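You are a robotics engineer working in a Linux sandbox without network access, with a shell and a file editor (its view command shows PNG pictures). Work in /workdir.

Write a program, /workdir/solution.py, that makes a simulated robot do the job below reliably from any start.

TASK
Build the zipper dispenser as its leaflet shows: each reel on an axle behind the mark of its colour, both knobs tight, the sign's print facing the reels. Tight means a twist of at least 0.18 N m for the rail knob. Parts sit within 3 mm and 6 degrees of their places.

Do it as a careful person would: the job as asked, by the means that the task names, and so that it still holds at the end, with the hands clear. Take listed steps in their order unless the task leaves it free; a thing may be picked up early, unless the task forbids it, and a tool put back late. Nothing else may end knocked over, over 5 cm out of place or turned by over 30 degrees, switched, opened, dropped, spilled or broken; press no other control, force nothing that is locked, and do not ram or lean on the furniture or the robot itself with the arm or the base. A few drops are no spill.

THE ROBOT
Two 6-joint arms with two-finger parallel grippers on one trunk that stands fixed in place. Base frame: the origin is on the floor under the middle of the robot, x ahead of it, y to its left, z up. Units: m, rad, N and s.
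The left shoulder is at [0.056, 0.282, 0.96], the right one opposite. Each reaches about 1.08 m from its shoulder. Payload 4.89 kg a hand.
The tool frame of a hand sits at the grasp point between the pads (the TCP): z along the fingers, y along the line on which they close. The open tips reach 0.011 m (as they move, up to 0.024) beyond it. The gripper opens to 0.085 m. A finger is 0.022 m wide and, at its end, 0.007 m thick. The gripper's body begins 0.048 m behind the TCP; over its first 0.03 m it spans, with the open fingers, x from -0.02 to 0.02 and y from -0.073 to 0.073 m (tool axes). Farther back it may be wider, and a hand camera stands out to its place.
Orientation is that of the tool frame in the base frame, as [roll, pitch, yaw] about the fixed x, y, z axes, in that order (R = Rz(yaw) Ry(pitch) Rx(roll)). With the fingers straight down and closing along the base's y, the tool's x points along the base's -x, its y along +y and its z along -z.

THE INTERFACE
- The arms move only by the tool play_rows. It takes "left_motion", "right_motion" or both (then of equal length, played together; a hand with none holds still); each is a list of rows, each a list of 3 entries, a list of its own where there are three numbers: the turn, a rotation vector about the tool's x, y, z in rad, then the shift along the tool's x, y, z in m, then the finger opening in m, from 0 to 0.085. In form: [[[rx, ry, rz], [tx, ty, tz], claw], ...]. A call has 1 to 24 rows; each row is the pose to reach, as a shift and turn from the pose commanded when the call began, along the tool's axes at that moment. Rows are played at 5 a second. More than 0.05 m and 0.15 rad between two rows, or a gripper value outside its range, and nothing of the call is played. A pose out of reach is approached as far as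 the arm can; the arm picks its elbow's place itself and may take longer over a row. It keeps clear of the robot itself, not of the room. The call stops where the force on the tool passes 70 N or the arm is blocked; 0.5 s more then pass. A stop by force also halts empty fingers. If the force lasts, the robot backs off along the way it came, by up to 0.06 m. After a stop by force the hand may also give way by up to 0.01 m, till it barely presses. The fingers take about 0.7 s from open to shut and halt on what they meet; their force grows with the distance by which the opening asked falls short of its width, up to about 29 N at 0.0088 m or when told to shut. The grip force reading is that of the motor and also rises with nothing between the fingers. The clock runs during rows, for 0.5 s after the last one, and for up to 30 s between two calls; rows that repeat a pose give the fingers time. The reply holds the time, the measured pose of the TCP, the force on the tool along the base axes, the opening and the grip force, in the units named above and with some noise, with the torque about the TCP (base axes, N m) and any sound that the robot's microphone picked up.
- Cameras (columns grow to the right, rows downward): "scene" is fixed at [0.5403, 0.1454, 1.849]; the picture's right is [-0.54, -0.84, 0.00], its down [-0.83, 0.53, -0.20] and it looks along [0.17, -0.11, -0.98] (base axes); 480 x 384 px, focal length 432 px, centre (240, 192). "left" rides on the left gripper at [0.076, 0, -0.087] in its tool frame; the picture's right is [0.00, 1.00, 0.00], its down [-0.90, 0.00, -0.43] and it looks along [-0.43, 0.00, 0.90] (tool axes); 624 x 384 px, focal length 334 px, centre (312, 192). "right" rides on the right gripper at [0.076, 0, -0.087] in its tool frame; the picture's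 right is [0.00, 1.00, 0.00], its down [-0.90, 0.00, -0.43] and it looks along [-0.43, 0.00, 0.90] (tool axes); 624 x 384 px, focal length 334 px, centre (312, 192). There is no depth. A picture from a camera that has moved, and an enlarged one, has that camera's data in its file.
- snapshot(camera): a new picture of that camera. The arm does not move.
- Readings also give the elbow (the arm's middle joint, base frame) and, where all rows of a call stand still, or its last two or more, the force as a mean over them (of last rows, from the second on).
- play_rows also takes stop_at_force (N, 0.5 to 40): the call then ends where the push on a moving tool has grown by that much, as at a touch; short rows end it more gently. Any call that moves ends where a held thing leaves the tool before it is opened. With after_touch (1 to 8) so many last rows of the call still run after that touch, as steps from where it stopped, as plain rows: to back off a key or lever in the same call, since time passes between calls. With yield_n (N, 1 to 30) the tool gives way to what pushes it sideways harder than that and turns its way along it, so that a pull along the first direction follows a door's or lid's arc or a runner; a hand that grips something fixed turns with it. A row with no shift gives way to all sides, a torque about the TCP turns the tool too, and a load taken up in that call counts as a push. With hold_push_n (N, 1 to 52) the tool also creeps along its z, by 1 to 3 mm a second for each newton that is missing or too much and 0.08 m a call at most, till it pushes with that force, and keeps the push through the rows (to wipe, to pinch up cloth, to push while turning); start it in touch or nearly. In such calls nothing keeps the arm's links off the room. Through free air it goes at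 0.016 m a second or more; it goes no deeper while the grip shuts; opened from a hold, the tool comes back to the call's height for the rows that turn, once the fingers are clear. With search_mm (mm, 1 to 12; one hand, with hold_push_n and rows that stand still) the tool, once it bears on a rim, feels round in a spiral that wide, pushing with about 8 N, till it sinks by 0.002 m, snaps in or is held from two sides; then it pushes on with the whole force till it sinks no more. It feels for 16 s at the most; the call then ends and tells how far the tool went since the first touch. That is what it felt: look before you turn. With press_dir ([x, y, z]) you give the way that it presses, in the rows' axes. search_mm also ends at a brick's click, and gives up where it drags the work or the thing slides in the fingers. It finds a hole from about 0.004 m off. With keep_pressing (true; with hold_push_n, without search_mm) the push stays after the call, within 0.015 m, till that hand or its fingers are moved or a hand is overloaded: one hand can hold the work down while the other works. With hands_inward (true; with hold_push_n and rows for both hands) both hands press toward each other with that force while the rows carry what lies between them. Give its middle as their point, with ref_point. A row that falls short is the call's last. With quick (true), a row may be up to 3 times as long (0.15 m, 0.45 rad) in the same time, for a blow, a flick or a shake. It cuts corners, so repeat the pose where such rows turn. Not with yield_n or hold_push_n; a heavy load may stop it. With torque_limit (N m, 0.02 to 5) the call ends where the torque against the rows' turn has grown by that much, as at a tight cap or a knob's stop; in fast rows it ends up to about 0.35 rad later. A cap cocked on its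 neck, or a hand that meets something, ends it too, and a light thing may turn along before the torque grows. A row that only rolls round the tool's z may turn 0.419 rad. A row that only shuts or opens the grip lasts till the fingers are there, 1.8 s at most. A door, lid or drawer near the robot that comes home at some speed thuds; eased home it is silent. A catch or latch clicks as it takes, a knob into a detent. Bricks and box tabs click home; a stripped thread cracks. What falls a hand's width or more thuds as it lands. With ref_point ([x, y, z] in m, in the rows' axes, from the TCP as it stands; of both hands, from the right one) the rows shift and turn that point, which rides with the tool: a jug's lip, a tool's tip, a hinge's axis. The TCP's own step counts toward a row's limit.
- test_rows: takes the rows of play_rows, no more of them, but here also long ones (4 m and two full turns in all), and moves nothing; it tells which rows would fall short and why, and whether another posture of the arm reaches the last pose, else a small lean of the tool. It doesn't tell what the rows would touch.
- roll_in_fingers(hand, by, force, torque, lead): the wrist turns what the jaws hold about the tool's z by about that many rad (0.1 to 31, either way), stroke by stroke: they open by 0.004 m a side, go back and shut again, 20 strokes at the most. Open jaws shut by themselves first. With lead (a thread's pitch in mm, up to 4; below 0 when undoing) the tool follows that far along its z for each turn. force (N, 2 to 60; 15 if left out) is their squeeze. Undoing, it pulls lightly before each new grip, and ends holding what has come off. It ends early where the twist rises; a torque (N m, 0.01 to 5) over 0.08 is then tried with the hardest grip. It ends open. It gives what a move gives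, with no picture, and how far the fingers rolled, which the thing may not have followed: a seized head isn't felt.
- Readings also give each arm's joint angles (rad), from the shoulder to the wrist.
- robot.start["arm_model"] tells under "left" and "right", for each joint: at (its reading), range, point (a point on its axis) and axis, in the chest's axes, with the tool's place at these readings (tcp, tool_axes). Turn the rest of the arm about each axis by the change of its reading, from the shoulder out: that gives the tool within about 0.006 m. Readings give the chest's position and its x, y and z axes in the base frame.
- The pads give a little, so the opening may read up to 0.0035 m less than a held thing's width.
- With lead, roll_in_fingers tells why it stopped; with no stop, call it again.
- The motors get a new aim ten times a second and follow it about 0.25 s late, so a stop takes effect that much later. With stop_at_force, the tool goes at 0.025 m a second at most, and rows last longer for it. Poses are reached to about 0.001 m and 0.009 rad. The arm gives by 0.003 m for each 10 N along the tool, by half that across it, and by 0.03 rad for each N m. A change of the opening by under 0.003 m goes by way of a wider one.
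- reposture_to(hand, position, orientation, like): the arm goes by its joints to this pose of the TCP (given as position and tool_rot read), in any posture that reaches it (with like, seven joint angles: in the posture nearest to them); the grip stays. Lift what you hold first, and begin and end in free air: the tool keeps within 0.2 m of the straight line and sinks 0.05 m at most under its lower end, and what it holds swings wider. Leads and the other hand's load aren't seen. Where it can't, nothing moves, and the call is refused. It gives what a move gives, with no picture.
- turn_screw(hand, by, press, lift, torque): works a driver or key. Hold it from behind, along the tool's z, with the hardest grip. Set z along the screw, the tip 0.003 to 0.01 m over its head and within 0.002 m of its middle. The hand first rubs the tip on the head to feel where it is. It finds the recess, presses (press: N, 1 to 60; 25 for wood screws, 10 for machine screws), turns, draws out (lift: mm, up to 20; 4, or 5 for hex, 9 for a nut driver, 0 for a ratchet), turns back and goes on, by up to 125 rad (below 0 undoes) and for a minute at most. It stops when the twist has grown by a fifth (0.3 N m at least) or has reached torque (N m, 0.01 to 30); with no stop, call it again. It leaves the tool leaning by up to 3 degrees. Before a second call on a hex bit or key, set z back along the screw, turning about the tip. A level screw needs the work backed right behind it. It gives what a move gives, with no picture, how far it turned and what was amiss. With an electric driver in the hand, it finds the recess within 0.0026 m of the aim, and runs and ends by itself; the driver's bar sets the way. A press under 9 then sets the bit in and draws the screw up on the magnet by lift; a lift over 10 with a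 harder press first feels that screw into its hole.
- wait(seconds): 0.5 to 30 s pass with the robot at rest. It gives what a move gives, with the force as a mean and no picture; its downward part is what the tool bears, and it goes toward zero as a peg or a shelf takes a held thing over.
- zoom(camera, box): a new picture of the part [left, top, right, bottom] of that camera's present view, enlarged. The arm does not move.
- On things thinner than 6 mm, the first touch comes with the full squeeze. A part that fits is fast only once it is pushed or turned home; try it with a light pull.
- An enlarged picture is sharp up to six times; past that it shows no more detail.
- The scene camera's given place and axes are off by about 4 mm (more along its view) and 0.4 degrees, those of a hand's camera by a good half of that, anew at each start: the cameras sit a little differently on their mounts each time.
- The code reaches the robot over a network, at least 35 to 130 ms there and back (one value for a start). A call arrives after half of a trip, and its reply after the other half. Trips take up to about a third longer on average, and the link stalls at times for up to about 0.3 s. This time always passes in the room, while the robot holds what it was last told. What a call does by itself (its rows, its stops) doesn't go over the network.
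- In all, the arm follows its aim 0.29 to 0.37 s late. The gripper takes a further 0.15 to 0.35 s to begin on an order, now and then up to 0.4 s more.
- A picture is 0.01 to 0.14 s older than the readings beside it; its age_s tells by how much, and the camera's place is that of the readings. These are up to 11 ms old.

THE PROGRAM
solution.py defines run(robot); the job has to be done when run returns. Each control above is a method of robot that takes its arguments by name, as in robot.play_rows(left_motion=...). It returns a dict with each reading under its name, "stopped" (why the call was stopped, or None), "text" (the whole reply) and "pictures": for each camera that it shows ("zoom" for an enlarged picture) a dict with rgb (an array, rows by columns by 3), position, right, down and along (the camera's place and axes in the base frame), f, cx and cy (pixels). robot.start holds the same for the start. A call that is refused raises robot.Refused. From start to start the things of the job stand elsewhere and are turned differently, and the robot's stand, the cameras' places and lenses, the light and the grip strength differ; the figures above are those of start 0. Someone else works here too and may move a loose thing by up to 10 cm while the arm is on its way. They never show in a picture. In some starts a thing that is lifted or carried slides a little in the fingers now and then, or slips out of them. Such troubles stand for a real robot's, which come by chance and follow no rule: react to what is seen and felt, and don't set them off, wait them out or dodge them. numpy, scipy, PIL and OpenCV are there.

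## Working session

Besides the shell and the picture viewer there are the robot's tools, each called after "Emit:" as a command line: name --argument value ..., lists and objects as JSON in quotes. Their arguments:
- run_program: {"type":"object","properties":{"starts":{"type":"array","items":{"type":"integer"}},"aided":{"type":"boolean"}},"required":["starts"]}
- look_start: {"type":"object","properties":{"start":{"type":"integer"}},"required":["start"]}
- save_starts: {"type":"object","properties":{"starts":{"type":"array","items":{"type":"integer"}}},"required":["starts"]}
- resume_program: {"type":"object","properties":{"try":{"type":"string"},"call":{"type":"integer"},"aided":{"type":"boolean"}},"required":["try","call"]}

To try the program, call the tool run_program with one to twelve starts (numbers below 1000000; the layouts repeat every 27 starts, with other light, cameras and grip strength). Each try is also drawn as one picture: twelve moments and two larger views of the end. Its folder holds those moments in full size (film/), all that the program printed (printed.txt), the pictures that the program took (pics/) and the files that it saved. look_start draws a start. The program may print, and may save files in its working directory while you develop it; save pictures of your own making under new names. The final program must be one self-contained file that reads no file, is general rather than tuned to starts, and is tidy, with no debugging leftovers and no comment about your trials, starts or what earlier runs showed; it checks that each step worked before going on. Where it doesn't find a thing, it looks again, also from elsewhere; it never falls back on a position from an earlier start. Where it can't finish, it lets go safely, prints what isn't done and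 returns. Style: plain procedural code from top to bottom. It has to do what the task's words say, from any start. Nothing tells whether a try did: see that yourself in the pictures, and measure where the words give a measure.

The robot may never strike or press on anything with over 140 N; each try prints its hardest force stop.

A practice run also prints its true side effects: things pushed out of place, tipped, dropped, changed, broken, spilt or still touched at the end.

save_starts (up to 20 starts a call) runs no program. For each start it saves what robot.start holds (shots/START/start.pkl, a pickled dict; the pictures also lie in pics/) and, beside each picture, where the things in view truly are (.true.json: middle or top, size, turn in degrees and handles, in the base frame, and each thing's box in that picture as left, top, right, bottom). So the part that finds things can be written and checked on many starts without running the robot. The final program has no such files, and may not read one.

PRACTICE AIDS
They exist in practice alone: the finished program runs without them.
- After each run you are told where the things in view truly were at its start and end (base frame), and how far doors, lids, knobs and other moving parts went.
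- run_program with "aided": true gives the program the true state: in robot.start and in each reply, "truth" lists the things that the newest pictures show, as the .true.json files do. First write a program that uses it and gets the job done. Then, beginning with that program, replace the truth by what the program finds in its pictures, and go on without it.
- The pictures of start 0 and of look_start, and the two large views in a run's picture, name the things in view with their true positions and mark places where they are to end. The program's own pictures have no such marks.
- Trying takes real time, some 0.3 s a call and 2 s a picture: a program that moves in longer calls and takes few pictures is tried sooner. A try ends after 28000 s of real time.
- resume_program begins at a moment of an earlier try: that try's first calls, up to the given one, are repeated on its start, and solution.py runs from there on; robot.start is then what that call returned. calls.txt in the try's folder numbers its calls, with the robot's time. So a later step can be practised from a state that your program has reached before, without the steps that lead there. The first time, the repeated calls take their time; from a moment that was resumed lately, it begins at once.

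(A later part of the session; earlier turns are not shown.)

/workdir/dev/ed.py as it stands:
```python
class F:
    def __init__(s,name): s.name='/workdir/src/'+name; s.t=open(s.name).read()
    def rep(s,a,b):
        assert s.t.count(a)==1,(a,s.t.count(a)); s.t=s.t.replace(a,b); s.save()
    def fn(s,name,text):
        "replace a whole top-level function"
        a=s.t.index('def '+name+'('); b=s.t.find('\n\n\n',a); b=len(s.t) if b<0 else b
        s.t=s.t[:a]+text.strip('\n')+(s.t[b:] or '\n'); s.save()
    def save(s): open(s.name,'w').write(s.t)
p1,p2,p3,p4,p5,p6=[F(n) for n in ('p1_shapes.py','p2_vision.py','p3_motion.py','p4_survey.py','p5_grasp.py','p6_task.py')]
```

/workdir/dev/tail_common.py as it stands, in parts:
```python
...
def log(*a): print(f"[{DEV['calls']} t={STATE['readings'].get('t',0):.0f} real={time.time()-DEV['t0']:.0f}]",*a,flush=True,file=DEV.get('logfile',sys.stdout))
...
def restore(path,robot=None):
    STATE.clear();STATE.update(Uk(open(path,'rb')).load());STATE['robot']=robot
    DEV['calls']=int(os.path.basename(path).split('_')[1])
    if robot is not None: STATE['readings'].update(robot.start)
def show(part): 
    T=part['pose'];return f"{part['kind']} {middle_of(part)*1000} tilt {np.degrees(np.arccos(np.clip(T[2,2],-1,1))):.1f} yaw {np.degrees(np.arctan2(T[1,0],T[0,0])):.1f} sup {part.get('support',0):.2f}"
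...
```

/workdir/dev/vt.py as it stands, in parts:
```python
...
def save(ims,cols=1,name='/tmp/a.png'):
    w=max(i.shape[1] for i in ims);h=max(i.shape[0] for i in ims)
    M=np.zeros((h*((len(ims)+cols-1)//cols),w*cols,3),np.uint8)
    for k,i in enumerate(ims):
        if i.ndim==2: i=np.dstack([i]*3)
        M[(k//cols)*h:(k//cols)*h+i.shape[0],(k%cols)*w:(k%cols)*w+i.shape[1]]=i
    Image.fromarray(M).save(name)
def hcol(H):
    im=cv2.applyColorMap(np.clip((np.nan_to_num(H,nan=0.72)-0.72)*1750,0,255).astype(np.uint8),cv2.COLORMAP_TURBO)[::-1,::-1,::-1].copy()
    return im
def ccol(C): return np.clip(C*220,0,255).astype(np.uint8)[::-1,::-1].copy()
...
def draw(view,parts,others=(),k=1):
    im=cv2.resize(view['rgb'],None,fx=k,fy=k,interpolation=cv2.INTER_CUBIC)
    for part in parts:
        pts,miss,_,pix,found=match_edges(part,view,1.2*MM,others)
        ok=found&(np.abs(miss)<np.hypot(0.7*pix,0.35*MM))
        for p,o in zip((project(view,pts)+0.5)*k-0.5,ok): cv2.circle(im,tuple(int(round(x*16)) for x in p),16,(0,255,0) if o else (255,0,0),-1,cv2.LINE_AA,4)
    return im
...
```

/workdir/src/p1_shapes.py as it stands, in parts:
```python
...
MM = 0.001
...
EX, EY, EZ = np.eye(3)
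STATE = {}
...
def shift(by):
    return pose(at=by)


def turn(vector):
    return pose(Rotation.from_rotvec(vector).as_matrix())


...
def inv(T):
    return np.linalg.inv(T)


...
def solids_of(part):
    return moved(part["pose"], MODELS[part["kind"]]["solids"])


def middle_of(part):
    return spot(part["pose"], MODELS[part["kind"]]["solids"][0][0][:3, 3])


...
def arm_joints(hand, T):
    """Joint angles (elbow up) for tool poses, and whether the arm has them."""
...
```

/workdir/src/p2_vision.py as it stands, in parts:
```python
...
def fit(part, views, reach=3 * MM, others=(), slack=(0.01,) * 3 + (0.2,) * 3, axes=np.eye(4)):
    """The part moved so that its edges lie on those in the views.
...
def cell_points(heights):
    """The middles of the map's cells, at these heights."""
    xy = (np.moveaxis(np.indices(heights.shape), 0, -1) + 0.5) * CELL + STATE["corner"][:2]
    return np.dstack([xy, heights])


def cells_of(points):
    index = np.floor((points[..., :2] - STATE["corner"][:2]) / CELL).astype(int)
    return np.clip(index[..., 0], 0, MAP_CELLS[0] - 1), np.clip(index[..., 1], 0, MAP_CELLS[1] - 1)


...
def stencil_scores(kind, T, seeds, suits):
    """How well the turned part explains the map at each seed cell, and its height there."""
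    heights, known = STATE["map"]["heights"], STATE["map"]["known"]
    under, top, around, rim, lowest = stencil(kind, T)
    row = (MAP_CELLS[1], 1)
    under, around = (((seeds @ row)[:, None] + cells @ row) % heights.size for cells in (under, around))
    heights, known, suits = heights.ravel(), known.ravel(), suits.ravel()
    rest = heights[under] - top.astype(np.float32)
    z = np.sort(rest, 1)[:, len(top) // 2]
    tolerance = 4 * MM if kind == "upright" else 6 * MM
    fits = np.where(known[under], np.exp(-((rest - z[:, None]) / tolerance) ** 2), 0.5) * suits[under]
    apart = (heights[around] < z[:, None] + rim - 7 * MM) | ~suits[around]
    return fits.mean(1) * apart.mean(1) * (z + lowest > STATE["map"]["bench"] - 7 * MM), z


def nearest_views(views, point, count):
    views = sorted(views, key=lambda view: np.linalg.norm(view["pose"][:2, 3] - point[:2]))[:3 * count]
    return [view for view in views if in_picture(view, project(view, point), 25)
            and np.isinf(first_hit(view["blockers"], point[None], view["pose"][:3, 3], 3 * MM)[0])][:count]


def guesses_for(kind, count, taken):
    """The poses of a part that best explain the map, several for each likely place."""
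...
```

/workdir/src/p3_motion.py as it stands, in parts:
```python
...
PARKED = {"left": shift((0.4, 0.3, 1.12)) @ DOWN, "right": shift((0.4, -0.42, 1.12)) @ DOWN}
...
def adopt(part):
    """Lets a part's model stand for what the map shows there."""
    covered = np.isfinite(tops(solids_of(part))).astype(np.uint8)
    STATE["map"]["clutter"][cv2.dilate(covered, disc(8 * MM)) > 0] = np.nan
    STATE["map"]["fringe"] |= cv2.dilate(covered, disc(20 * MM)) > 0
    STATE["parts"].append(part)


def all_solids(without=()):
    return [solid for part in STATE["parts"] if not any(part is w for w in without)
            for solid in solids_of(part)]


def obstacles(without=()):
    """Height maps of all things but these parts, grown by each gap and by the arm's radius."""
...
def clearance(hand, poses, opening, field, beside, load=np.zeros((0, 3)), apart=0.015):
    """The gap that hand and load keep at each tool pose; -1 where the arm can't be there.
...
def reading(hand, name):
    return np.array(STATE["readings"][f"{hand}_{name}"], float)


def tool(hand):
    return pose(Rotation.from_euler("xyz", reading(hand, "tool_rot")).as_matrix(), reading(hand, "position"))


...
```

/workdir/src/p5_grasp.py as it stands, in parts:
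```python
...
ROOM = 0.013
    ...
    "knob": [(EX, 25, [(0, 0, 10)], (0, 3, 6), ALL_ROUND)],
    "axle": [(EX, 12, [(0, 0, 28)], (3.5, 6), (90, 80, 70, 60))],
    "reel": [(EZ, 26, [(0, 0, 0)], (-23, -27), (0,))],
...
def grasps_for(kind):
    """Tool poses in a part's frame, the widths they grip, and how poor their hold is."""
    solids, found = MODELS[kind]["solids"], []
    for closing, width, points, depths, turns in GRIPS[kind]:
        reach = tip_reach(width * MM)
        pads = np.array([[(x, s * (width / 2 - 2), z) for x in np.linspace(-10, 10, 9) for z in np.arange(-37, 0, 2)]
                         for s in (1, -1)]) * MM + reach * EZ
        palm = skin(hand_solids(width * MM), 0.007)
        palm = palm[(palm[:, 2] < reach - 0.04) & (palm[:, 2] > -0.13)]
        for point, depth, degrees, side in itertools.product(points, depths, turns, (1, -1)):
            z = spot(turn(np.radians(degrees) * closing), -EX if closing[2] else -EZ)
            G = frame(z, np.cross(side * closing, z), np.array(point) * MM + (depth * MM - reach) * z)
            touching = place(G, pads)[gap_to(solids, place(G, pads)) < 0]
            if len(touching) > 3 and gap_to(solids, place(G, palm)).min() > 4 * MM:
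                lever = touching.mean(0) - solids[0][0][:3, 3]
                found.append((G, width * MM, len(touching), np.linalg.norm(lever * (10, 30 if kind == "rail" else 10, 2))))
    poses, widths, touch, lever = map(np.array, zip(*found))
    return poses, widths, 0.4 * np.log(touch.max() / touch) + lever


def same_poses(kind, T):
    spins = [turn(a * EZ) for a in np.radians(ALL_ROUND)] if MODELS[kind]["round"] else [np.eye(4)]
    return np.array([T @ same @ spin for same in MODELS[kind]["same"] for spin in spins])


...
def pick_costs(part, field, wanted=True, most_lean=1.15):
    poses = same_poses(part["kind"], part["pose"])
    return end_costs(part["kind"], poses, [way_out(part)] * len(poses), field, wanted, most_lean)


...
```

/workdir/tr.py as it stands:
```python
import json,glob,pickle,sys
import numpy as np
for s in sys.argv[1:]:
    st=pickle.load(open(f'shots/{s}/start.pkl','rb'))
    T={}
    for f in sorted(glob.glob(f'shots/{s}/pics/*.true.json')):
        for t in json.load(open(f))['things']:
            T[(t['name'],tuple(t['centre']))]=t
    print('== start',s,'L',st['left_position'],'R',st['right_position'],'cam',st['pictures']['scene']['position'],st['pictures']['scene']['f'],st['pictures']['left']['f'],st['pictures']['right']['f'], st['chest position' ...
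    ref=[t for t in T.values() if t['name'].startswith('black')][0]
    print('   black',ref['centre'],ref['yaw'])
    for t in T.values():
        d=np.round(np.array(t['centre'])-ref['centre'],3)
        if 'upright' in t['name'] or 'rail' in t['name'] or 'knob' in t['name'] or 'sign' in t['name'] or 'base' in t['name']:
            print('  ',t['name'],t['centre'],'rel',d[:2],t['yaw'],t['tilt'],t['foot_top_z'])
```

View /tmp/a.png

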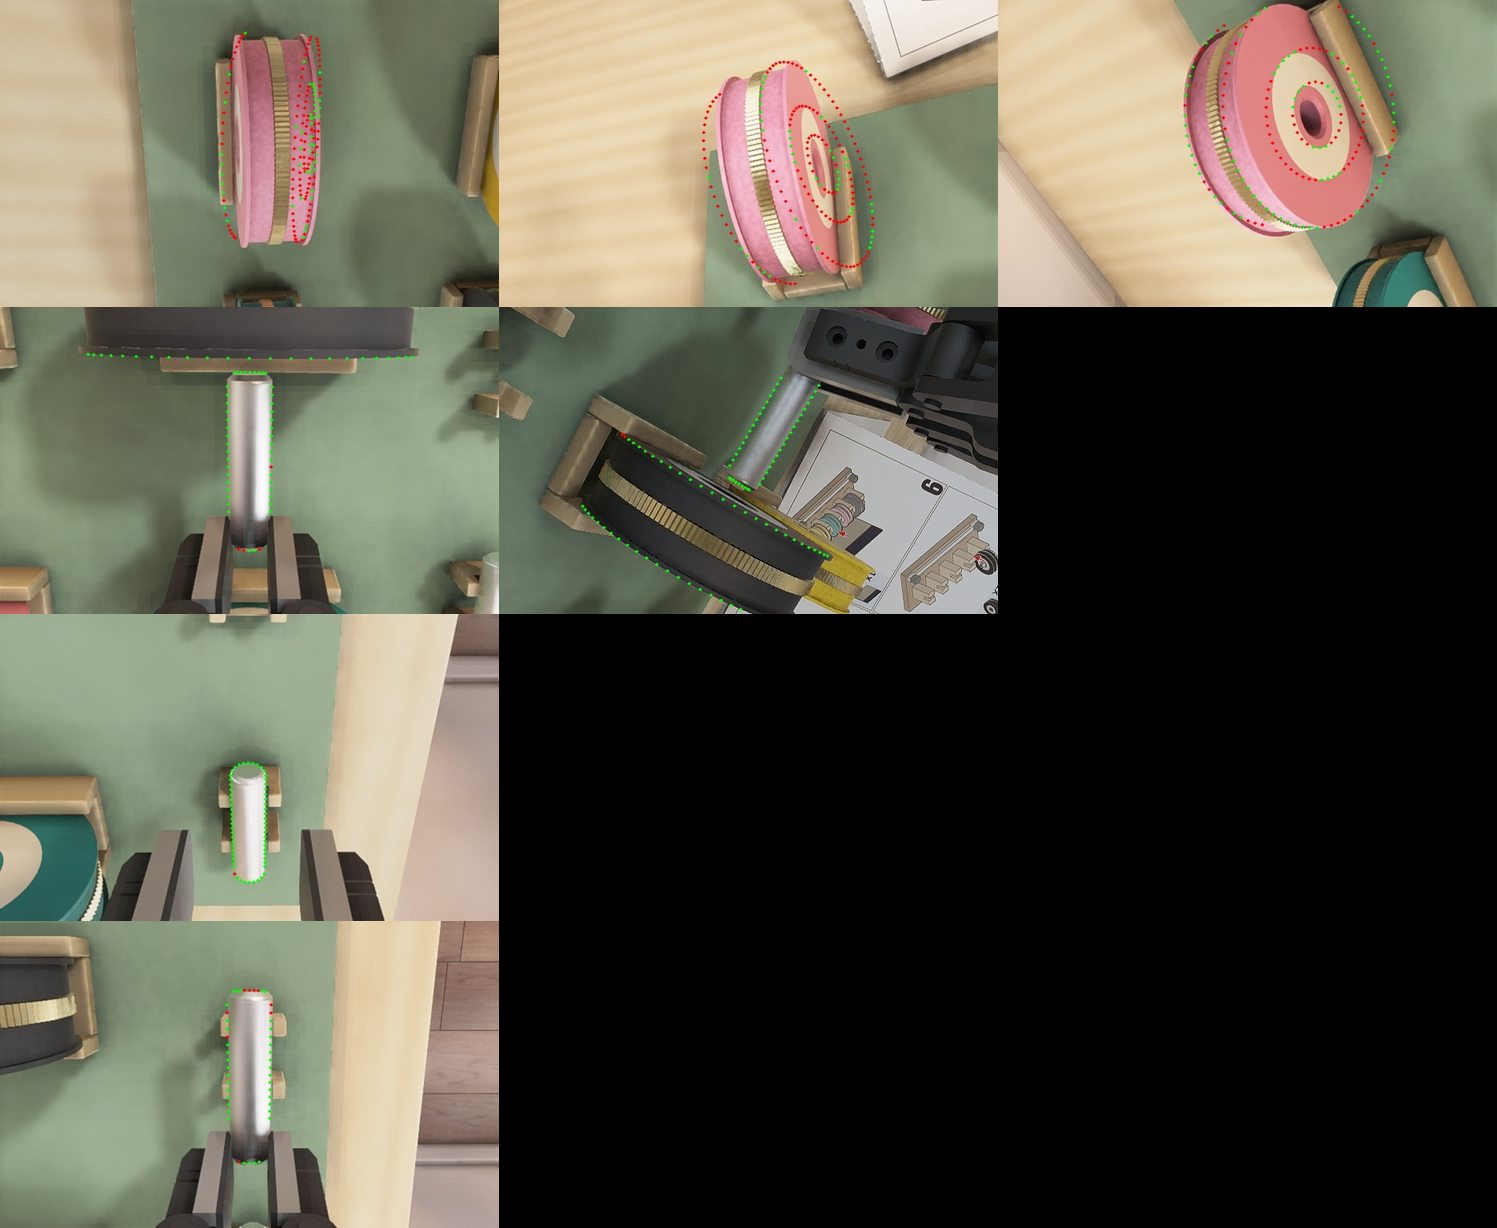

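```bash
cd /workdir && ls runs/015_start8/film; tail -5 runs/015_start8/calls.txt | cut -c1-300; cat > /tmp/t.py <<'EOF'
exec(open('/workdir/dev/vt.py').read())
restore('runs/015_start8/ck_518_stuck.pkl')
print(reading('left','grip_width'),reading('left','finger_force'),tool('left')[:3,3]*1000,reading('left','ft_force'))
a=STATE['held']['left'];print(show(a),inv(a['grip'])[:3,3]*1000)
print(STATE['readings']['text'][:1500])
restore('runs/014_start8/ck_167_survey.pkl')
STATE['map']['clutter']
g=guesses_for('reel',6,solids_of(STATE['base']))
for p in g:
    if middle_of(p)[1]>0.38 and middle_of(p)[0]>0.82:
        views=nearest_views(STATE["map"]["views"], middle_of(p), 8)
        f=fit(p,views,4*MM,(),(0.004,)*3+(0.1,)*3)
        print(show(p),round(p['likeness'],2),len(views),'->',show(f))
save([hcol(STATE['map']['heights']),ccol(STATE['map']['colours'])],1)
EOF
python3 /tmp/t.py
```

```text
00_0s.png
01_47s.png
02_91s.png
03_130s.png
04_189s.png
05_291s.png
06_367s.png
07_507s.png
08_702s.png
09_991s.png
10_1168s.png
11_1333s.png
514 1326.3 s play_rows
515 1326.4 s zoom
516 1327.5 s play_rows
517 1331.4 s play_rows
518 1333.3 s play_rows
0.0 32.8 [653.2 374.3 793. ] [ 0.1 -3.   7.2]
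axle [652.6 407.2 767.8] tilt 89.7 yaw -180.0 sup 0.82 [ -0.5 -25.   33. ]
t: 1333.3
left_position: [0.6532, 0.3743, 0.793]
left_tool_rot: [3.138, 0.171, -1.571]
left_ft_force: [0.1, -3.0, 7.2]
left_mean force: [-0.47, -2.64, 5.38]
left_moment: [0.04, 0.02, 0.0]
left_grip_width: 0.0
left_finger_force: 32.8
left_joint angles: [-0.08, 0.553, 0.0, 1.855, 2.417, 1.742, 1.491]
left_elbow: [0.2823, 0.4327, 1.3213]
right_position: [0.3998, -0.4209, 1.1194]
right_tool_rot: [3.14, 0.0, 3.142]
right_ft_force: [-0.1, -0.3, 0.2]
right_mean force: [-0.06, 0.06, -0.12]
right_moment: [0.03, -0.01, 0.01]
right_grip_width: 0.0385
right_finger_force: 0.0
right_joint angles: [-0.408, -0.436, 0.0, 1.965, 1.529, 1.571, -0.408]
right_elbow: [-0.1038, -0.3425, 1.3441]
left joints allow a turn about the tool's z of: [4.538, -1.571]
chest position: [-0.0002, -0.0002, 0.9599]
chest axes: [[1.0, 0.0, 0.0002], [0.0, 1.0, 0.0002], [-0.0002, -0.0002, 1.0]]
reel [863.3 425.1 790.5] tilt 75.0 yaw 170.0 sup 0.00 0.79 7 -> reel [864.5 423.6 789.8] tilt 79.2 yaw 173.6 sup 0.29
reel [863.3 413.1 790.4] tilt 75.0 yaw 0.0 sup 0.00 0.77 8 -> reel [862.9 413.4 788.8] tilt 73.3 yaw -1.0 sup 0.34
reel [863.3 417.1 790. ] tilt 75.0 yaw 160.0 sup 0.00 0.7 8 -> reel [865.4 416.  791.1] tilt 76.0 yaw 161.3 sup 0.28
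reel [863.3 417.1 791.8] tilt 75.0 yaw 20.0 sup 0.00 0.66 8 -> reel [866.  417.8 794.3] tilt 75.7 yaw 17.6 sup 0.25
reel [863.3 425.1 790.8] tilt 75.0 yaw 150.0 sup 0.00 0.65 7 -> reel [863.2 425.1 789.7] tilt 74.8 yaw 150.6 sup 0.24
reel [863.3 409.1 789.9] tilt 75.0 yaw 20.0 sup 0.00 0.63 8 -> reel [861.8 408.7 790.2] tilt 74.6 yaw 19.1 sup 0.26
reel [863.3 421.1 790.7] tilt 90.0 yaw 10.0 sup 0.00 0.62 8 -> reel [863.  421.3 791. ] tilt 91.9 yaw 9.2 sup 0.32
reel [863.3 433.1 791.2] tilt 75.0 yaw 160.0 sup 0.00 0.56 7 -> reel [863.2 431.5 792. ] tilt 75.7 yaw 161.9 sup 0.21
```

View /tmp/a.png

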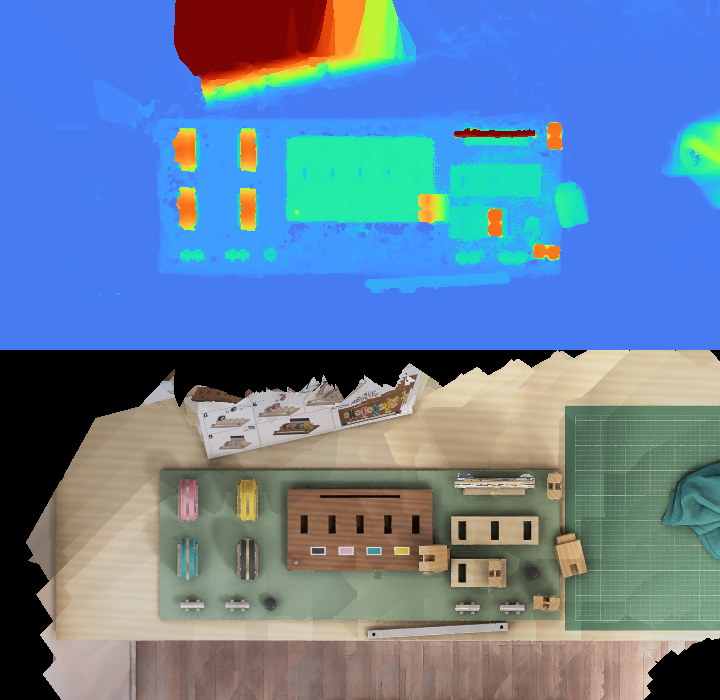

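```bash
cd /workdir && cat > /tmp/e.py <<'EOF'
exec(open('/workdir/dev/ed.py').read())
p2.rep('''    apart = (heights[around] < z[:, None] + rim - 7 * MM) | ~suits[around]
''','''    apart = np.maximum((heights[around] < z[:, None] + rim - 7 * MM) | ~suits[around], 0.8 * ~known[around])
''')
p5.rep('''[(0, 0, 28)], (3.5, 6), (90, 80, 70, 60))''','''[(0, 0, 28)], (5, 7, 9, 11), (90, 80, 70, 60))''')
p5.rep('''return poses, widths, 0.4 * np.log(touch.max() / touch) + lever''','''return poses, widths, (2.0 if kind == "axle" else 0.4) * np.log(touch.max() / touch) + lever''')
EOF
python3 /tmp/e.py; cat > /tmp/t.py <<'EOF'
exec(open('/workdir/dev/vt.py').read())
G,w,own=grasps_for('axle')
for g,o in zip(G[::2],own[::2]): print(g[:3,3]*1000,g[:3,2]*100,round(o,2))
restore('runs/014_start8/ck_167_survey.pkl')
g=guesses_for('reel',6,solids_of(STATE['base']))
for p in g:
    if middle_of(p)[1]>0.38 and middle_of(p)[0]>0.82:
        views=nearest_views(STATE["map"]["views"], middle_of(p), 8)
        f=fit(p,views,4*MM,(),(0.004,)*3+(0.1,)*3)
        print(show(p),round(p['likeness'],2),len(views),'->',show(f))
ims=[]
for s,ck in ((0,284),(1,286),(2,266),(9,303)):
    restore(f'runs/014_start{s}/ck_{ck}_upright.pkl')
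    print('start',s)
    for p in STATE['parts']:
        if p['kind']=='upright' and not p.get('placed'):
            f=obstacles([p]);t=time.time();c=pick_costs(p,f)[0]
            print('  ',show(p),np.isfinite(c).sum(1),c.min(1),time.time()-t)
        if p['kind']=='sign': print('  ',show(p))
    ims.append(np.hstack([hcol(obstacles()[0])[60:250,250:620],ccol(STATE['map']['colours'])[60:250,250:620]]))
save([cv2.resize(i,None,fx=1.6,fy=1.6,interpolation=cv2.INTER_NEAREST) for i in ims],1)
EOF
python3 /tmp/t.py
```

```text
[  0.  -20.1  28. ] [  0. 100.  -0.] 1.06
[  0.  -19.8  31.5] [  0.   98.5 -17.4] 0.49
[  0.  -18.9  34.9] [  0.   94.  -34.2] 0.85
[  0.  -17.4  38. ] [  0.   86.6 -50. ] 1.07
[  0.  -18.1  28. ] [  0. 100.  -0.] 1.06
[  0.  -17.8  31.1] [  0.   98.5 -17.4] 0.49
[  0.  -17.   34.2] [  0.   94.  -34.2] 0.49
[  0.  -15.7  37. ] [  0.   86.6 -50. ] 0.49
[  0.  -16.1  28. ] [  0. 100.  -0.] 1.06
[  0.  -15.8  30.8] [  0.   98.5 -17.4] 0.49
[  0.  -15.1  33.5] [  0.   94.  -34.2] 0.49
[  0.  -13.9  36. ] [  0.   86.6 -50. ] 0.18
[  0.  -14.1  28. ] [  0. 100.  -0.] 1.06
[  0.  -13.9  30.4] [  0.   98.5 -17.4] 0.49
[  0.  -13.2  32.8] [  0.   94.  -34.2] 0.49
[  0.  -12.2  35. ] [  0.   86.6 -50. ] 0.04
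reel [863.3 417.1 789.6] tilt 90.0 yaw 0.0 sup 0.00 0.8 8 -> reel [862.2 416.3 792.9] tilt 89.7 yaw 0.1 sup 0.77
reel [863.3 425.1 790.5] tilt 75.0 yaw 170.0 sup 0.00 0.79 7 -> reel [864.5 423.6 789.8] tilt 79.2 yaw 173.6 sup 0.29
reel [863.3 409.1 790.1] tilt 75.0 yaw 0.0 sup 0.00 0.76 8 -> reel [864.5 409.6 792.9] tilt 77.4 yaw 0.2 sup 0.36
reel [863.3 417.1 790. ] tilt 75.0 yaw 160.0 sup 0.00 0.71 8 -> reel [865.4 416.  791.1] tilt 76.0 yaw 161.3 sup 0.28
reel [867.3 413.1 792.3] tilt 75.0 yaw 20.0 sup 0.00 0.68 8 -> reel [866.  412.7 793.1] tilt 75.7 yaw 18.6 sup 0.23
reel [863.3 425.1 790.8] tilt 75.0 yaw 150.0 sup 0.00 0.67 7 -> reel [863.2 425.1 789.7] tilt 74.8 yaw 150.6 sup 0.24
reel [863.3 409.1 789.9] tilt 75.0 yaw 20.0 sup 0.00 0.64 8 -> reel [861.8 408.7 790.2] tilt 74.6 yaw 19.1 sup 0.26
reel [863.3 417.1 789.8] tilt 90.0 yaw 20.0 sup 0.00 0.63 8 -> reel [864.5 417.3 791.2] tilt 89.8 yaw 16.7 sup 0.26
reel [1035.3  393.1  861.9] tilt 90.0 yaw 120.0 sup 0.00 0.46 3 -> reel [1035.8  395.7  859.7] tilt 93.3 yaw 120.8 sup 0.07
reel [1035.3  393.1  862.3] tilt 90.0 yaw 100.0 sup 0.00 0.46 3 -> reel [1035.7  391.9  862.3] tilt 91.5 yaw 101.7 sup 0.06
reel [1035.3  385.1  859.9] tilt 90.0 yaw 120.0 sup 0.00 0.44 3 -> reel [1035.4  383.5  859.3] tilt 91.3 yaw 117.6 sup 0.05
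reel [1035.3  385.1  859.5] tilt 90.0 yaw 100.0 sup 0.00 0.44 3 -> reel [1036.   385.5  859.4] tilt 92.8 yaw 100.7 sup 0.08
reel [1035.3  393.1  862.2] tilt 90.0 yaw 80.0 sup 0.00 0.44 3 -> reel [1035.3  393.5  861.3] tilt 87.7 yaw 78.8 sup 0.10
reel [1039.3  385.1  861. ] tilt 90.0 yaw 140.0 sup 0.00 0.44 3 -> reel [1037.4  385.1  863. ] tilt 94.3 yaw 142.5 sup 0.06
reel [1035.3  393.1  861. ] tilt 90.0 yaw 140.0 sup 0.00 0.42 3 -> reel [1037.3  390.6  862.4] tilt 88.9 yaw 140.0 sup 0.06
reel [1039.3  389.1  886.7] tilt 30.0 yaw 0.0 sup 0.00 0.42 2 -> reel [1041.4  389.6  883.6] tilt 30.3 yaw -1.7 sup 0.07
reel [1031.3  389.1  854.3] tilt 90.0 yaw 100.0 sup 0.00 0.41 3 -> reel [1029.3  387.5  855.4] tilt 82.6 yaw 100.8 sup 0.29
reel [1039.3  389.1  890.8] tilt 30.0 yaw 60.0 sup 0.00 0.41 2 -> reel [1040.2  388.5  886.5] tilt 32.9 yaw 57.2 sup 0.13
start 0
   sign [ 893.4 -197.5  827.2] tilt 3.4 yaw -0.1 sup 0.75
   upright [936.6 -91.2 775.2] tilt 0.2 yaw 72.4 sup 0.82 [0 0] [inf inf] 1.3576514720916748
start 1
   sign [ 938.9 -295.5  827.6] tilt 6.7 yaw -0.1 sup 0.50
   upright [1034.7 -314.3  777. ] tilt 0.1 yaw -121.5 sup 0.72 [0 0] [inf inf] 0.02950119972229004
start 2
   sign [ 893.6 -197.4  829.2] tilt 3.2 yaw -0.1 sup 0.72
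   upright [ 955.8 -197.   776.9] tilt 0.1 yaw 103.5 sup 0.78 [0 6] [inf 1.6] 0.02958202362060547
   upright [961.4 -44.9 751.6] tilt 89.9 yaw 86.8 sup 0.71 [0 0] [inf inf] 0.02822256088256836
start 9
   upright [ 944.9 -200.6  778.2] tilt 0.4 yaw 81.4 sup 0.69 [0 0] [inf inf] 0.0376286506652832
```

View /tmp/a.png

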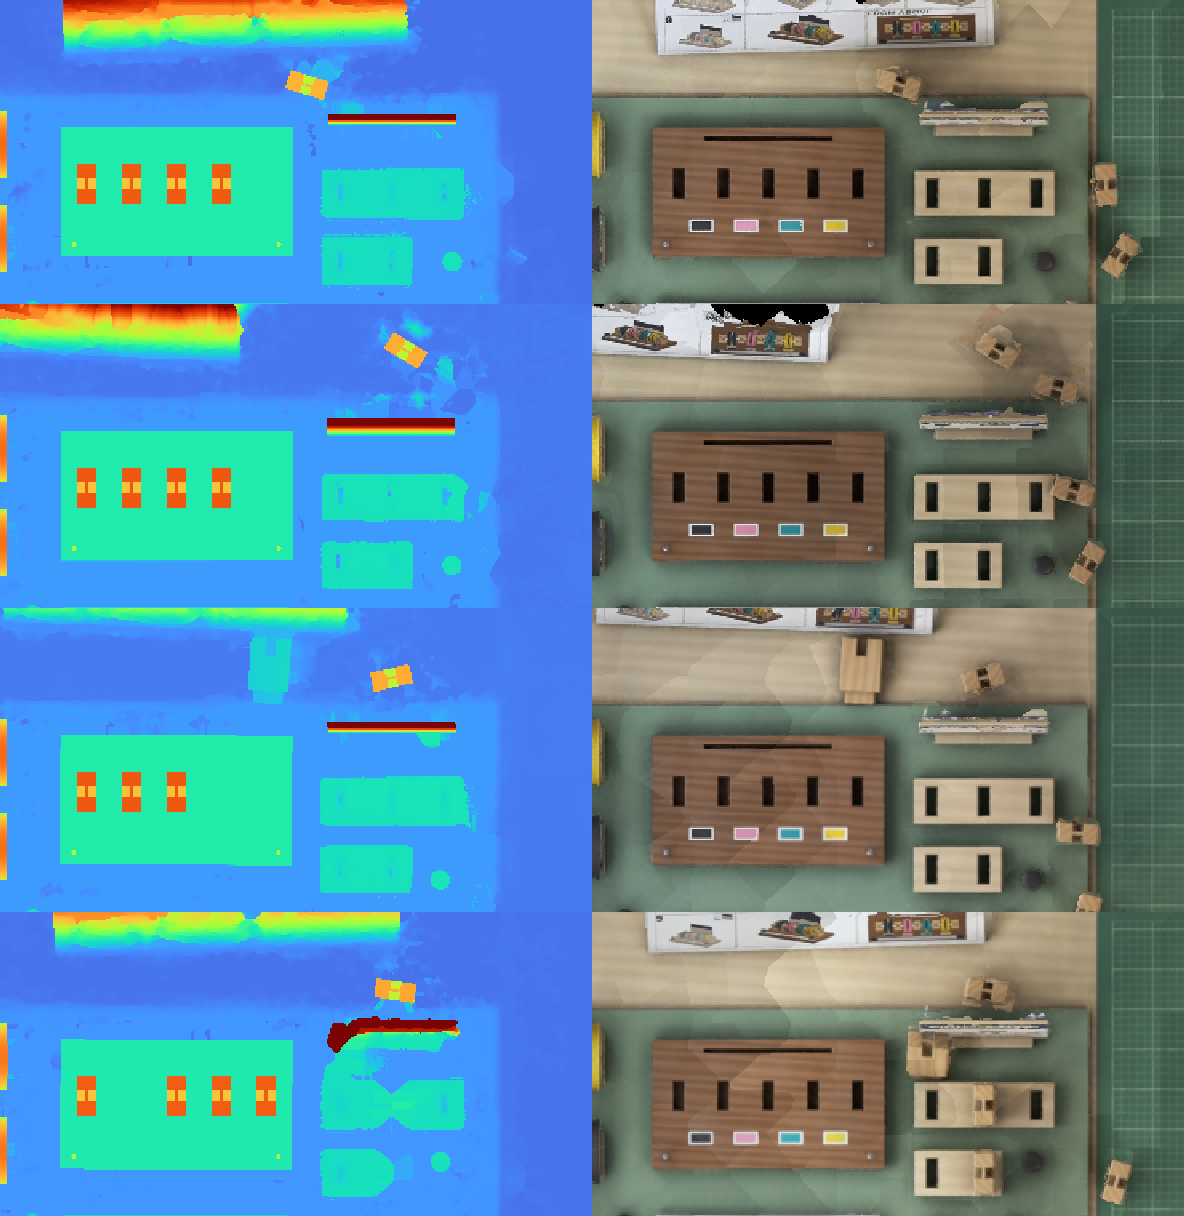

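```bash
cd /workdir && cat > /tmp/e.py <<'EOF'
exec(open('/workdir/dev/ed.py').read())
p5.rep('''[(EX, 12, [(0, 0, 28)], (5, 7, 9, 11), (90, 80, 70, 60))]''','''[(EX, 12, [(0, 0, 28)], (9,), (90, 80, 70, 60)), (EX, 12, [(0, 0, 28)], (3, 5), (90,))]''')
p5.rep('''(2.0 if kind == "axle" else 0.4) * np.log''','''0.4 * np.log''')
EOF
python3 /tmp/e.py; cat > /tmp/t.py <<'EOF'
exec(open('/workdir/dev/vt.py').read())
rng=np.random.default_rng(0)
for s,ck in ((0,284),(1,286),(2,266),(9,303)):
    restore(f'runs/014_start{s}/ck_{ck}_upright.pkl')
    if s==9:
        sg={'kind':'sign','pose':shift((0.889,-0.1975,0.753))@turn(0.08*EY)};adopt(sg)
        c=STATE['map']['clutter'];P=cell_points(c);c[(P[...,0]<0.92)&(c>0.8)&(P[...,1]<0)]=np.nan
    sign=[p for p in STATE['parts'] if p['kind']=='sign']
    for p in STATE['parts']:
        if p['kind']=='upright' and not p.get('placed'):
            print('start',s,show(p))
            f=obstacles([p]);f2=obstacles([p]+sign)
            c=pick_costs(p,f2)[0];print('   no sign',np.isfinite(c).sum(1),c.min(1))
            G,w,own=grasps_for('upright')
            T=(same_poses('upright',p['pose'])[:,None]@G).reshape(-1,4,4);W=np.r_[w,w]
            ok=arm_joints('right',T)[1]&(T[:,2,2]<-0.2);print('   reachable',ok.sum(),'leans',np.unique(np.round(np.degrees(np.arccos(-T[ok,2,2])))))
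            flat=[np.full_like(f[0],0.5)]*7
            for name,ff in (('all',f),('hand only',f[:-1]+flat[:1]),('arm only',flat[:-1]+f[-1:])):
                print('   ',name,[ (int((clearance('right',T[ok&(W==ww)],ww+ROOM,ff,[PARKED['left']])>=0).sum())) for ww in np.unique(w)])
            # misaligned, fine
            N=30000;idx=rng.integers(len(T),size=N)
            mis=rng.normal(size=(N,3))*0.25;mis[:,1]=rng.uniform(-0.13,0.13,N)
            R=np.tile(np.eye(4),(N,1,1));R[:,:3,:3]=Rotation.from_rotvec(mis).as_matrix()
            TT=T[idx]@shift(0.015*EZ)@R@shift(-0.015*EZ);WW=W[idx]
            m=np.degrees(np.arccos(np.clip(R[:,1,1],-1,1)))
            ok=arm_joints('right',TT)[1]&(TT[:,2,2]<-0.2)
            for ww in np.unique(w):
                k=np.nonzero(ok&(WW==ww))[0]
                g=clearance('right',TT[k],ww+ROOM+0.005,f,[PARKED['left']])
                for lev in (0,0.004):
                    kk=k[g>=lev]
                    if len(kk):
                        b=kk[m[kk].argmin()];print('     w',ww,'gap',lev,'n',len(kk),'min mis %.0f'%m[b],'mis',np.degrees(mis[b]),'z',TT[b,:3,2]*100,'y',TT[b,:3,1]*100,'x',TT[b,:3,0]*100)
EOF
python3 /tmp/t.py
```

```text
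start 0 upright [936.6 -91.2 775.2] tilt 0.2 yaw 72.4 sup 0.82
   no sign [ 42 240] [0.4 0.2]
   reachable 376 leans [15. 30. 45. 60. 75.]
    all [0, 0]
    hand only [0, 0]
    arm only [60, 156]
     w 0.024 gap 0 n 153 min mis 6 mis [-5.9  1.5 -0. ] z [ 10.9  -0.5 -99.4] y [ 94.8 -30.1  10.6] x [30.  95.3  2.8]
     w 0.024 gap 0.004 n 98 min mis 6 mis [-5.9  1.5 -0. ] z [ 10.9  -0.5 -99.4] y [ 94.8 -30.1  10.6] x [30.  95.3  2.8]
     w 0.05 gap 0 n 49 min mis 9 mis [ 0.7  6.4 -8.6] z [ 11.4  -1.2 -99.3] y [-15.5 -98.8  -0.6] x [ 98.1 -15.5  11.5]
     w 0.05 gap 0.004 n 17 min mis 14 mis [ -1.1  -5.7 -13.6] z [ 10.3   0.2 -99.5] y [ 6.9 99.8  0.9] x [-99.2   6.9 -10.2]
start 1 upright [1034.7 -314.3  777. ] tilt 0.1 yaw -121.5 sup 0.72
   no sign [  0 152] [inf 0.4]
   reachable 312 leans [30. 45. 60. 75.]
    all [0, 0]
    hand only [0, 0]
    arm only [64, 64]
     w 0.024 gap 0 n 24 min mis 11 mis [-7.3  2.2  8.6] z [ 25.9  17.4 -95. ] y [ 74.3 -66.4   8.1] x [61.7 72.7 30.1]
     w 0.024 gap 0.004 n 5 min mis 16 mis [-0.6 -0.9 16.3] z [ 26.1  40.9 -87.5] y [ 68.8 -71.4 -12.8] x [67.7 56.8 46.8]
     w 0.05 gap 0 n 9 min mis 13 mis [-12.7   6.9  -3.3] z [ 43.4  -1.3 -90.1] y [38.1 90.9 17. ] x [-81.6  41.7 -39.9]
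start 2 upright [ 955.8 -197.   776.9] tilt 0.1 yaw 103.5 sup 0.78
   no sign [ 0 78] [inf 0.1]
   reachable 130 leans [15. 30. 45. 60. 75.]
    all [0, 8]
    hand only [0, 8]
    arm only [0, 78]
     w 0.024 gap 0 n 1 min mis 57 mis [-27.1   3.9 -49.6] z [ 17.4  87.2 -45.8] y [48.9 32.7 80.9] x [-85.5  36.5  37. ]
     w 0.05 gap 0 n 145 min mis 2 mis [ 1.7 -5.9  1. ] z [ 10.6  -0.5 -99.4] y [-21.4  97.6  -2.8] x [-97.1 -21.6 -10.2]
     w 0.05 gap 0.004 n 77 min mis 2 mis [ 1.7 -5.9  1. ] z [ 10.6  -0.5 -99.4] y [-21.4  97.6  -2.8] x [-97.1 -21.6 -10.2]
start 2 upright [961.4 -44.9 751.6] tilt 89.9 yaw 86.8 sup 0.71
   no sign [0 0] [inf inf]
   reachable 126 leans [30. 45. 60. 75.]
    all [0, 14]
    hand only [0, 14]
    arm only [0, 92]
     w 0.05 gap 0 n 68 min mis 1 mis [-0.   6.6 -1.3] z [ 62.   -8.6 -78. ] y [ 3.8 99.6 -8. ] x [-78.4  -2.  -62. ]
     w 0.05 gap 0.004 n 14 min mis 2 mis [-1.1  0.7 -1.1] z [ 50.8 -10.4 -85.5] y [ -4.9 -99.5   9.2] x [86.   0.5 51. ]
start 9 upright [ 944.9 -200.6  778.2] tilt 0.4 yaw 81.4 sup 0.69
   no sign [  0 166] [inf 0.1]
   reachable 288 leans [ 0. 15. 30. 45. 60. 75.]
    all [0, 4]
    hand only [0, 4]
    arm only [84, 156]
     w 0.05 gap 0 n 178 min mis 0 mis [ 0.1  7.3 -0.1] z [ 13.1  -3.  -99.1] y [14.9 98.9 -1. ] x [-98.   14.6 -13.4]
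     w 0.05 gap 0.004 n 103 min mis 0 mis [ 0.1  7.3 -0.1] z [ 13.1  -3.  -99.1] y [14.9 98.9 -1. ] x [-98.   14.6 -13.4]
```

```bash
cd /workdir && python3 tr.py 5 9 | cut -c1-200; grep -n -A22 "survey 6" runs/014_start5/printed.txt | cut -c1-150 | head -40; grep -n -A24 "survey 6" runs/014_start9/printed.txt | cut -c1-150 | head -30; ls runs/014_start5/*inspect_upright* | tail -4
```

```text
== start 5 L [0.5057, 0.3201, 1.0692] R [0.6862, -0.2642, 1.0278] cam [0.5577 0.0397 1.833 ] 421.0 334.1 334.1 [0.0, -0.0003, 0.9601]
   black [0.744, 0.298, 0.791] 180.0
   slotted upright [0.973, -0.247, 0.781] rel [ 0.229 -0.545] -64.0 0 [0.74, 0.822]
   slotted upright [0.738, -0.366, 0.781] rel [-0.006 -0.664] -97.0 0 [0.74, 0.822]
   slotted upright [0.642, -0.303, 0.79] rel [-0.102 -0.601] 91.0 0 [0.749, 0.831]
   slotted upright [0.717, -0.132, 0.792] rel [-0.027 -0.43 ] -90.0 0 [0.751, 0.833]
   slotted upright [0.742, -0.245, 0.778] rel [-0.002 -0.543] -85.0 92 [0.757, 0.798]
   guide rail [0.657, 0.073, 0.756] rel [-0.087 -0.225] -90.0 0 [0.749, 0.763]
   header sign [0.894, -0.197, 0.828] rel [ 0.15  -0.495] -90.0 3 [0.753, 0.903]
   rail knob [0.654, 0.253, 0.759] rel [-0.09  -0.045] -90.0 0 [0.749, 0.769]
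== start 9 L [0.559, 0.2645, 0.9973] R [0.6564, -0.2582, 1.0723] cam [ 0.5439 -0.0087  1.8418] 414.9 334.1 334.1 [-0.0001, -0.0, 0.9601]
   black [0.744, 0.298, 0.791] 180.0
   slotted upright [0.706, -0.363, 0.781] rel [-0.038 -0.661] -105.0 0 [0.74, 0.822]
   slotted upright [0.802, -0.197, 0.792] rel [ 0.058 -0.495] -90.0 0 [0.751, 0.833]
   slotted upright [0.945, -0.201, 0.781] rel [ 0.201 -0.499] -9.0 0 [0.74, 0.822]
   slotted upright [0.861, -0.126, 0.787] rel [ 0.117 -0.424] 177.0 32 [0.746, 0.828]
   slotted upright [0.717, -0.197, 0.792] rel [-0.027 -0.495] -90.0 0 [0.751, 0.833]
   guide rail [0.657, 0.073, 0.756] rel [-0.087 -0.225] -90.0 0 [0.749, 0.763]
   header sign [0.897, -0.197, 0.828] rel [ 0.153 -0.495] -90.0 6 [0.753, 0.903]
   rail knob [0.654, 0.253, 0.759] rel [-0.09  -0.045] -90.0 0 [0.749, 0.769]
2:[167 t=254 real=488] survey 64 cpu 98
3-     base [802.6  72.9 759. ] tilt 0.0 yaw -0.0 sup 0.00 lik 0.00
4-     sign [ 893.5 -197.3  828. ] tilt 3.2 yaw -0.1 sup 0.72 lik 1.00
5-     reel [743.3 418.2 788.8] tilt 89.9 yaw 0.1 sup 0.67 lik 0.82
6-     reel [861.9 417.9 790.4] tilt 89.7 yaw 0.3 sup 0.65 lik 0.84
7-     reel [862.  298.3 790.5] tilt 91.2 yaw 0.1 sup 0.62 lik 0.91
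8-     reel [744.1 298.5 789.3] tilt 90.1 yaw -0.1 sup 0.58 lik 0.91
9-     rail [656.5  71.3 760.3] tilt 0.3 yaw 0.0 sup 0.74 lik 0.95
10-     upright [ 737.5 -366.1  778.1] tilt 0.1 yaw 173.1 sup 0.78 lik 0.85
11-     upright [ 716.6 -132.3  789.1] tilt 0.2 yaw 0.0 sup 0.70 lik 0.82
12-     upright [ 641.6 -303.1  786.5] tilt 0.2 yaw 0.7 sup 0.70 lik 0.81
13-     upright [ 972.3 -247.7  778. ] tilt 0.3 yaw -153.5 sup 0.69 lik 0.70
14-     axle [ 647.3 -232.2  765.9] tilt 90.2 yaw 0.1 sup 0.78 lik 0.94
15-     axle [ 647.3 -142.   766.1] tilt 89.6 yaw 0.1 sup 0.74 lik 0.91
16-     axle [651.9 408.8 766.2] tilt 87.5 yaw 0.2 sup 0.72 lik 0.80
17-     knob [654.1 253.1 755.2] tilt 6.7 yaw 0.4 sup 0.61 lik 0.81
18-     ? sign [ 902.8 -227.3  827.5] tilt 4.1 yaw -0.0 sup 0.46 lik 0.75
19-     ? upright [ 745.  -257.8  767.7] tilt 94.1 yaw 53.5 sup 0.43 lik 0.51
20-     ? axle [652.3 318.8 765.7] tilt 88.3 yaw 0.6 sup 0.49 lik 0.86
21-     ? axle [748.6 317.3 764.4] tilt 91.2 yaw 89.4 sup 0.57 lik 0.37
22-[167 t=254 real=488] checkpoint survey
23-[167 t=254 real=488] ===== fit_upright ((11, 112, 0),)
24-[172 t=295 real=527] inspect True upright [ 717.1 -132.5  788.1] tilt 0.1 yaw -0.2 sup 0.80 cpu 0.6
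2:[167 t=250 real=490] survey 64 cpu 96
3-     base [802.8  73.2 759.3] tilt 0.0 yaw -0.0 sup 0.00 lik 0.00
4-     reel [743.7 418.7 788.8] tilt 90.2 yaw -0.1 sup 0.77 lik 0.77
5-     reel [744.  298.3 789.7] tilt 90.2 yaw -0.0 sup 0.68 lik 0.90
6-     reel [862.  297.9 789.6] tilt 91.0 yaw 0.1 sup 0.61 lik 0.85
7-     reel [862.1 418.  791. ] tilt 90.0 yaw 0.1 sup 0.67 lik 0.63
8-     rail [656.7  74.3 760.7] tilt 0.2 yaw -0.0 sup 0.74 lik 1.00
9-     upright [ 717.1 -196.4  789. ] tilt 0.4 yaw 179.9 sup 0.73 lik 0.82
10-     upright [ 801.9 -196.5  789.1] tilt 0.4 yaw -179.9 sup 0.70 lik 0.82
11-     upright [ 706.  -362.   778.2] tilt 0.1 yaw 165.5 sup 0.69 lik 0.83
12-     upright [ 944.9 -200.6  778.2] tilt 0.4 yaw 81.4 sup 0.69 lik 0.77
13-     upright [ 860.  -124.9  785.2] tilt 32.6 yaw 86.6 sup 0.63 lik 0.55
14-     axle [ 647.8 -141.2  765.7] tilt 88.6 yaw -0.3 sup 0.67 lik 0.83
15-     axle [ 647.7 -231.2  765.9] tilt 88.4 yaw -0.5 sup 0.65 lik 0.88
16-     axle [652.4 408.7 767. ] tilt 86.8 yaw 0.1 sup 0.65 lik 0.84
17-     axle [652.8 318.6 766.1] tilt 91.9 yaw -0.0 sup 0.51 lik 0.83
18-     knob [654.3 253.5 755.7] tilt 5.7 yaw -1.1 sup 0.70 lik 0.78
19-     knob [ 731.2 -257.   757.7] tilt 6.0 yaw -0.6 sup 0.63 lik 0.99
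20-     ? sign [ 909.9 -196.9  827.2] tilt 3.9 yaw -0.1 sup 0.49 lik 1.00
21-     ? axle [ 713.4 -115.   765. ] tilt 87.9 yaw 89.8 sup 0.44 lik 0.80
22-     ? knob [ 842.2 -155.4  760.6] tilt 84.6 yaw 89.4 sup 0.46 lik 0.34
23-[167 t=250 real=491] checkpoint survey
24-[167 t=250 real=491] ===== fit_upright ((11, 112, 0),)
25-[172 t=290 real=527] inspect True upright [ 717.2 -196.9  787.3] tilt 0.4 yaw 179.5 sup 0.77 cpu 0.6
26-[172 t=290 real=528] plan left cost 0.39 w 24  z pick [ 25.7   0.4 -96.6] z place [ 25.9  -0.  -96.6] tcp in part [-2.8  0.  56.3] to [813.8 185.2 
runs/014_start5/o0257_inspect_upright.jpg
runs/014_start5/o0288_inspect_upright.jpg
runs/014_start5/o0294_inspect_upright.jpg
runs/014_start5/o0300_inspect_upright.jpg
```

```bash
cd /workdir && cat > /tmp/t.py <<'EOF'
exec(open('/workdir/dev/vt.py').read())
restore('runs/014_start9/ck_167_survey.pkl')
ims=[]
g=guesses_for('sign',3,solids_of(STATE['base']))
for p in g[:10]:
    views=nearest_views(STATE["map"]["views"], middle_of(p), 8)
    f=fit(p,views,4*MM,(),(0.004,)*3+(0.1,)*3)
    print(show(p),round(p['likeness'],2),len(views),'->',show(f))
p=[p for p in STATE['doubtful'] if p['kind']=='sign'][0]
ims+=[draw(v,[p]) for v in p['views'][:4]]
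restore('runs/014_start5/ck_167_survey.pkl')
g=guesses_for('upright',7,all_solids())
for p in g[:12]:
    views=nearest_views(STATE["map"]["views"], middle_of(p), 8)
    f=fit(p,views,4*MM,(),(0.004,)*3+(0.1,)*3)
    print(show(p),round(p['likeness'],2),len(views),'->',show(f),f['pose'][:3,2]*100)
c=cells_of(np.array([0.742,-0.245]));w=np.s_[c[0]-40:c[0]+40,c[1]-60:c[1]+60]
ims+=[cv2.resize(i,None,fx=4.8,fy=4.8,interpolation=cv2.INTER_NEAREST) for i in (hcol(np.where(STATE['map']['known'],STATE['map']['heights'],0.7)[w]),ccol(STATE['map']['colours'][w]))]
im=cv2.imread('runs/014_start5/o0288_inspect_upright.jpg')[...,::-1];ims+=[im[:,:624],im[:,624:1248]]
save(ims,2)
EOF
python3 /tmp/t.py
```

```text
sign [ 905.8 -195.8  826.2] tilt 0.0 yaw 0.0 sup 0.00 1.0 8 -> sign [ 904.9 -197.2  826.8] tilt 0.1 yaw -0.1 sup 0.47
sign [ 909.8 -195.8  826.5] tilt 4.0 yaw 0.0 sup 0.00 1.0 8 -> sign [ 909.9 -196.9  827.2] tilt 3.9 yaw -0.1 sup 0.49
sign [ 903.8 -189.8  826.3] tilt 0.0 yaw 0.0 sup 0.00 0.94 8 -> sign [ 904.1 -189.1  827. ] tilt 0.5 yaw -0.0 sup 0.49
sign [ 909.8 -203.8  826.5] tilt 4.0 yaw 0.0 sup 0.00 0.94 8 -> sign [ 909.9 -204.6  827.2] tilt 3.9 yaw -0.1 sup 0.42
sign [ 903.8 -201.8  826.3] tilt 0.0 yaw 0.0 sup 0.00 0.94 8 -> sign [ 904.1 -198.5  827.1] tilt 0.5 yaw -0.0 sup 0.48
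sign [ 905.8 -183.8  826.3] tilt 0.0 yaw 0.0 sup 0.00 0.92 8 -> sign [ 904.2 -181.4  827. ] tilt 0.4 yaw -0.0 sup 0.49
sign [ 909.8 -179.8  826.5] tilt 4.0 yaw 0.0 sup 0.00 0.91 8 -> sign [ 910.  -181.7  827.4] tilt 3.9 yaw -0.1 sup 0.46
sign [ 907.8 -189.8  826.5] tilt 4.0 yaw 0.0 sup 0.00 0.91 8 -> sign [ 907.6 -188.8  823.5] tilt 2.9 yaw 0.0 sup 0.41
sign [ 905.8 -211.8  826.2] tilt 0.0 yaw 0.0 sup 0.00 0.88 8 -> sign [ 904.2 -210.9  827.1] tilt 0.4 yaw -0.0 sup 0.48
sign [ 909.8 -171.8  826.5] tilt 4.0 yaw 0.0 sup 0.00 0.86 8 -> sign [ 910.  -170.   827.2] tilt 3.9 yaw -0.1 sup 0.42
upright [ 723.7 -246.2  777.2] tilt 108.0 yaw 180.0 sup 0.00 0.61 8 -> upright [ 725.4 -246.8  777.5] tilt 106.8 yaw 177.1 sup 0.29 [  6.4  95.5 -29. ]
upright [ 803.7 -154.2  755.5] tilt 96.0 yaw -170.0 sup 0.00 0.57 8 -> upright [ 803.3 -152.9  756.9] tilt 94.5 yaw -174.4 sup 0.35 [-10.1  99.2  -7.9]
upright [ 799.7 -166.2  755.1] tilt 96.0 yaw 90.0 sup 0.00 0.53 8 -> upright [ 799.9 -165.3  755. ] tilt 100.0 yaw 88.4 sup 0.30 [ 98.4  -3.2 -17.3]
upright [ 715.7 -166.2  756. ] tilt 96.0 yaw -80.0 sup 0.00 0.53 8 -> upright [ 716.3 -165.9  755.7] tilt 95.9 yaw -78.6 sup 0.20 [-97.5 -19.5 -10.3]
upright [ 799.7 -154.2  756.1] tilt 96.0 yaw 170.0 sup 0.00 0.52 8 -> upright [ 800.7 -152.9  757.5] tilt 95.0 yaw 174.8 sup 0.32 [ 9.3 99.2 -8.6]
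upright [ 803.7 -166.2  755.1] tilt 96.0 yaw 70.0 sup 0.00 0.52 8 -> upright [ 802.3 -166.4  756.6] tilt 99.3 yaw 72.9 sup 0.17 [ 94.  -30.2 -16.1]
upright [ 727.7 -246.2  777.1] tilt 108.0 yaw -160.0 sup 0.00 0.52 8 -> upright [ 726.5 -247.4  775.5] tilt 110.8 yaw -159.4 sup 0.19 [-29.9  88.6 -35.5]
upright [ 723.7 -254.2  779.1] tilt 108.0 yaw 180.0 sup 0.00 0.52 8 -> upright [ 723.6 -254.8  776.2] tilt 109.1 yaw 176.1 sup 0.27 [  5.2  94.4 -32.7]
upright [ 807.7 -166.2  754.5] tilt 96.0 yaw 90.0 sup 0.00 0.52 8 -> upright [ 809.8 -165.1  754.9] tilt 97.5 yaw 89.9 sup 0.27 [ 99.1  -0.1 -13. ]
upright [ 715.7 -166.2  755.6] tilt 96.0 yaw -110.0 sup 0.00 0.52 8 -> upright [ 715.7 -165.   756.5] tilt 94.0 yaw -110.4 sup 0.18 [-93.5  34.8  -7. ]
upright [ 743.7 -258.2  769.1] tilt 96.0 yaw -0.0 sup 0.00 0.51 8 -> upright [ 745.  -257.8  767.7] tilt 94.1 yaw 53.5 sup 0.43 [-99.6   5.6  -7.1]
upright [ 727.7 -238.2  774.3] tilt 72.0 yaw -10.0 sup 0.00 0.51 8 -> upright [ 726.4 -238.9  773.3] tilt 72.5 yaw -6.9 sup 0.21 [-11.9 -94.6  30. ]
```

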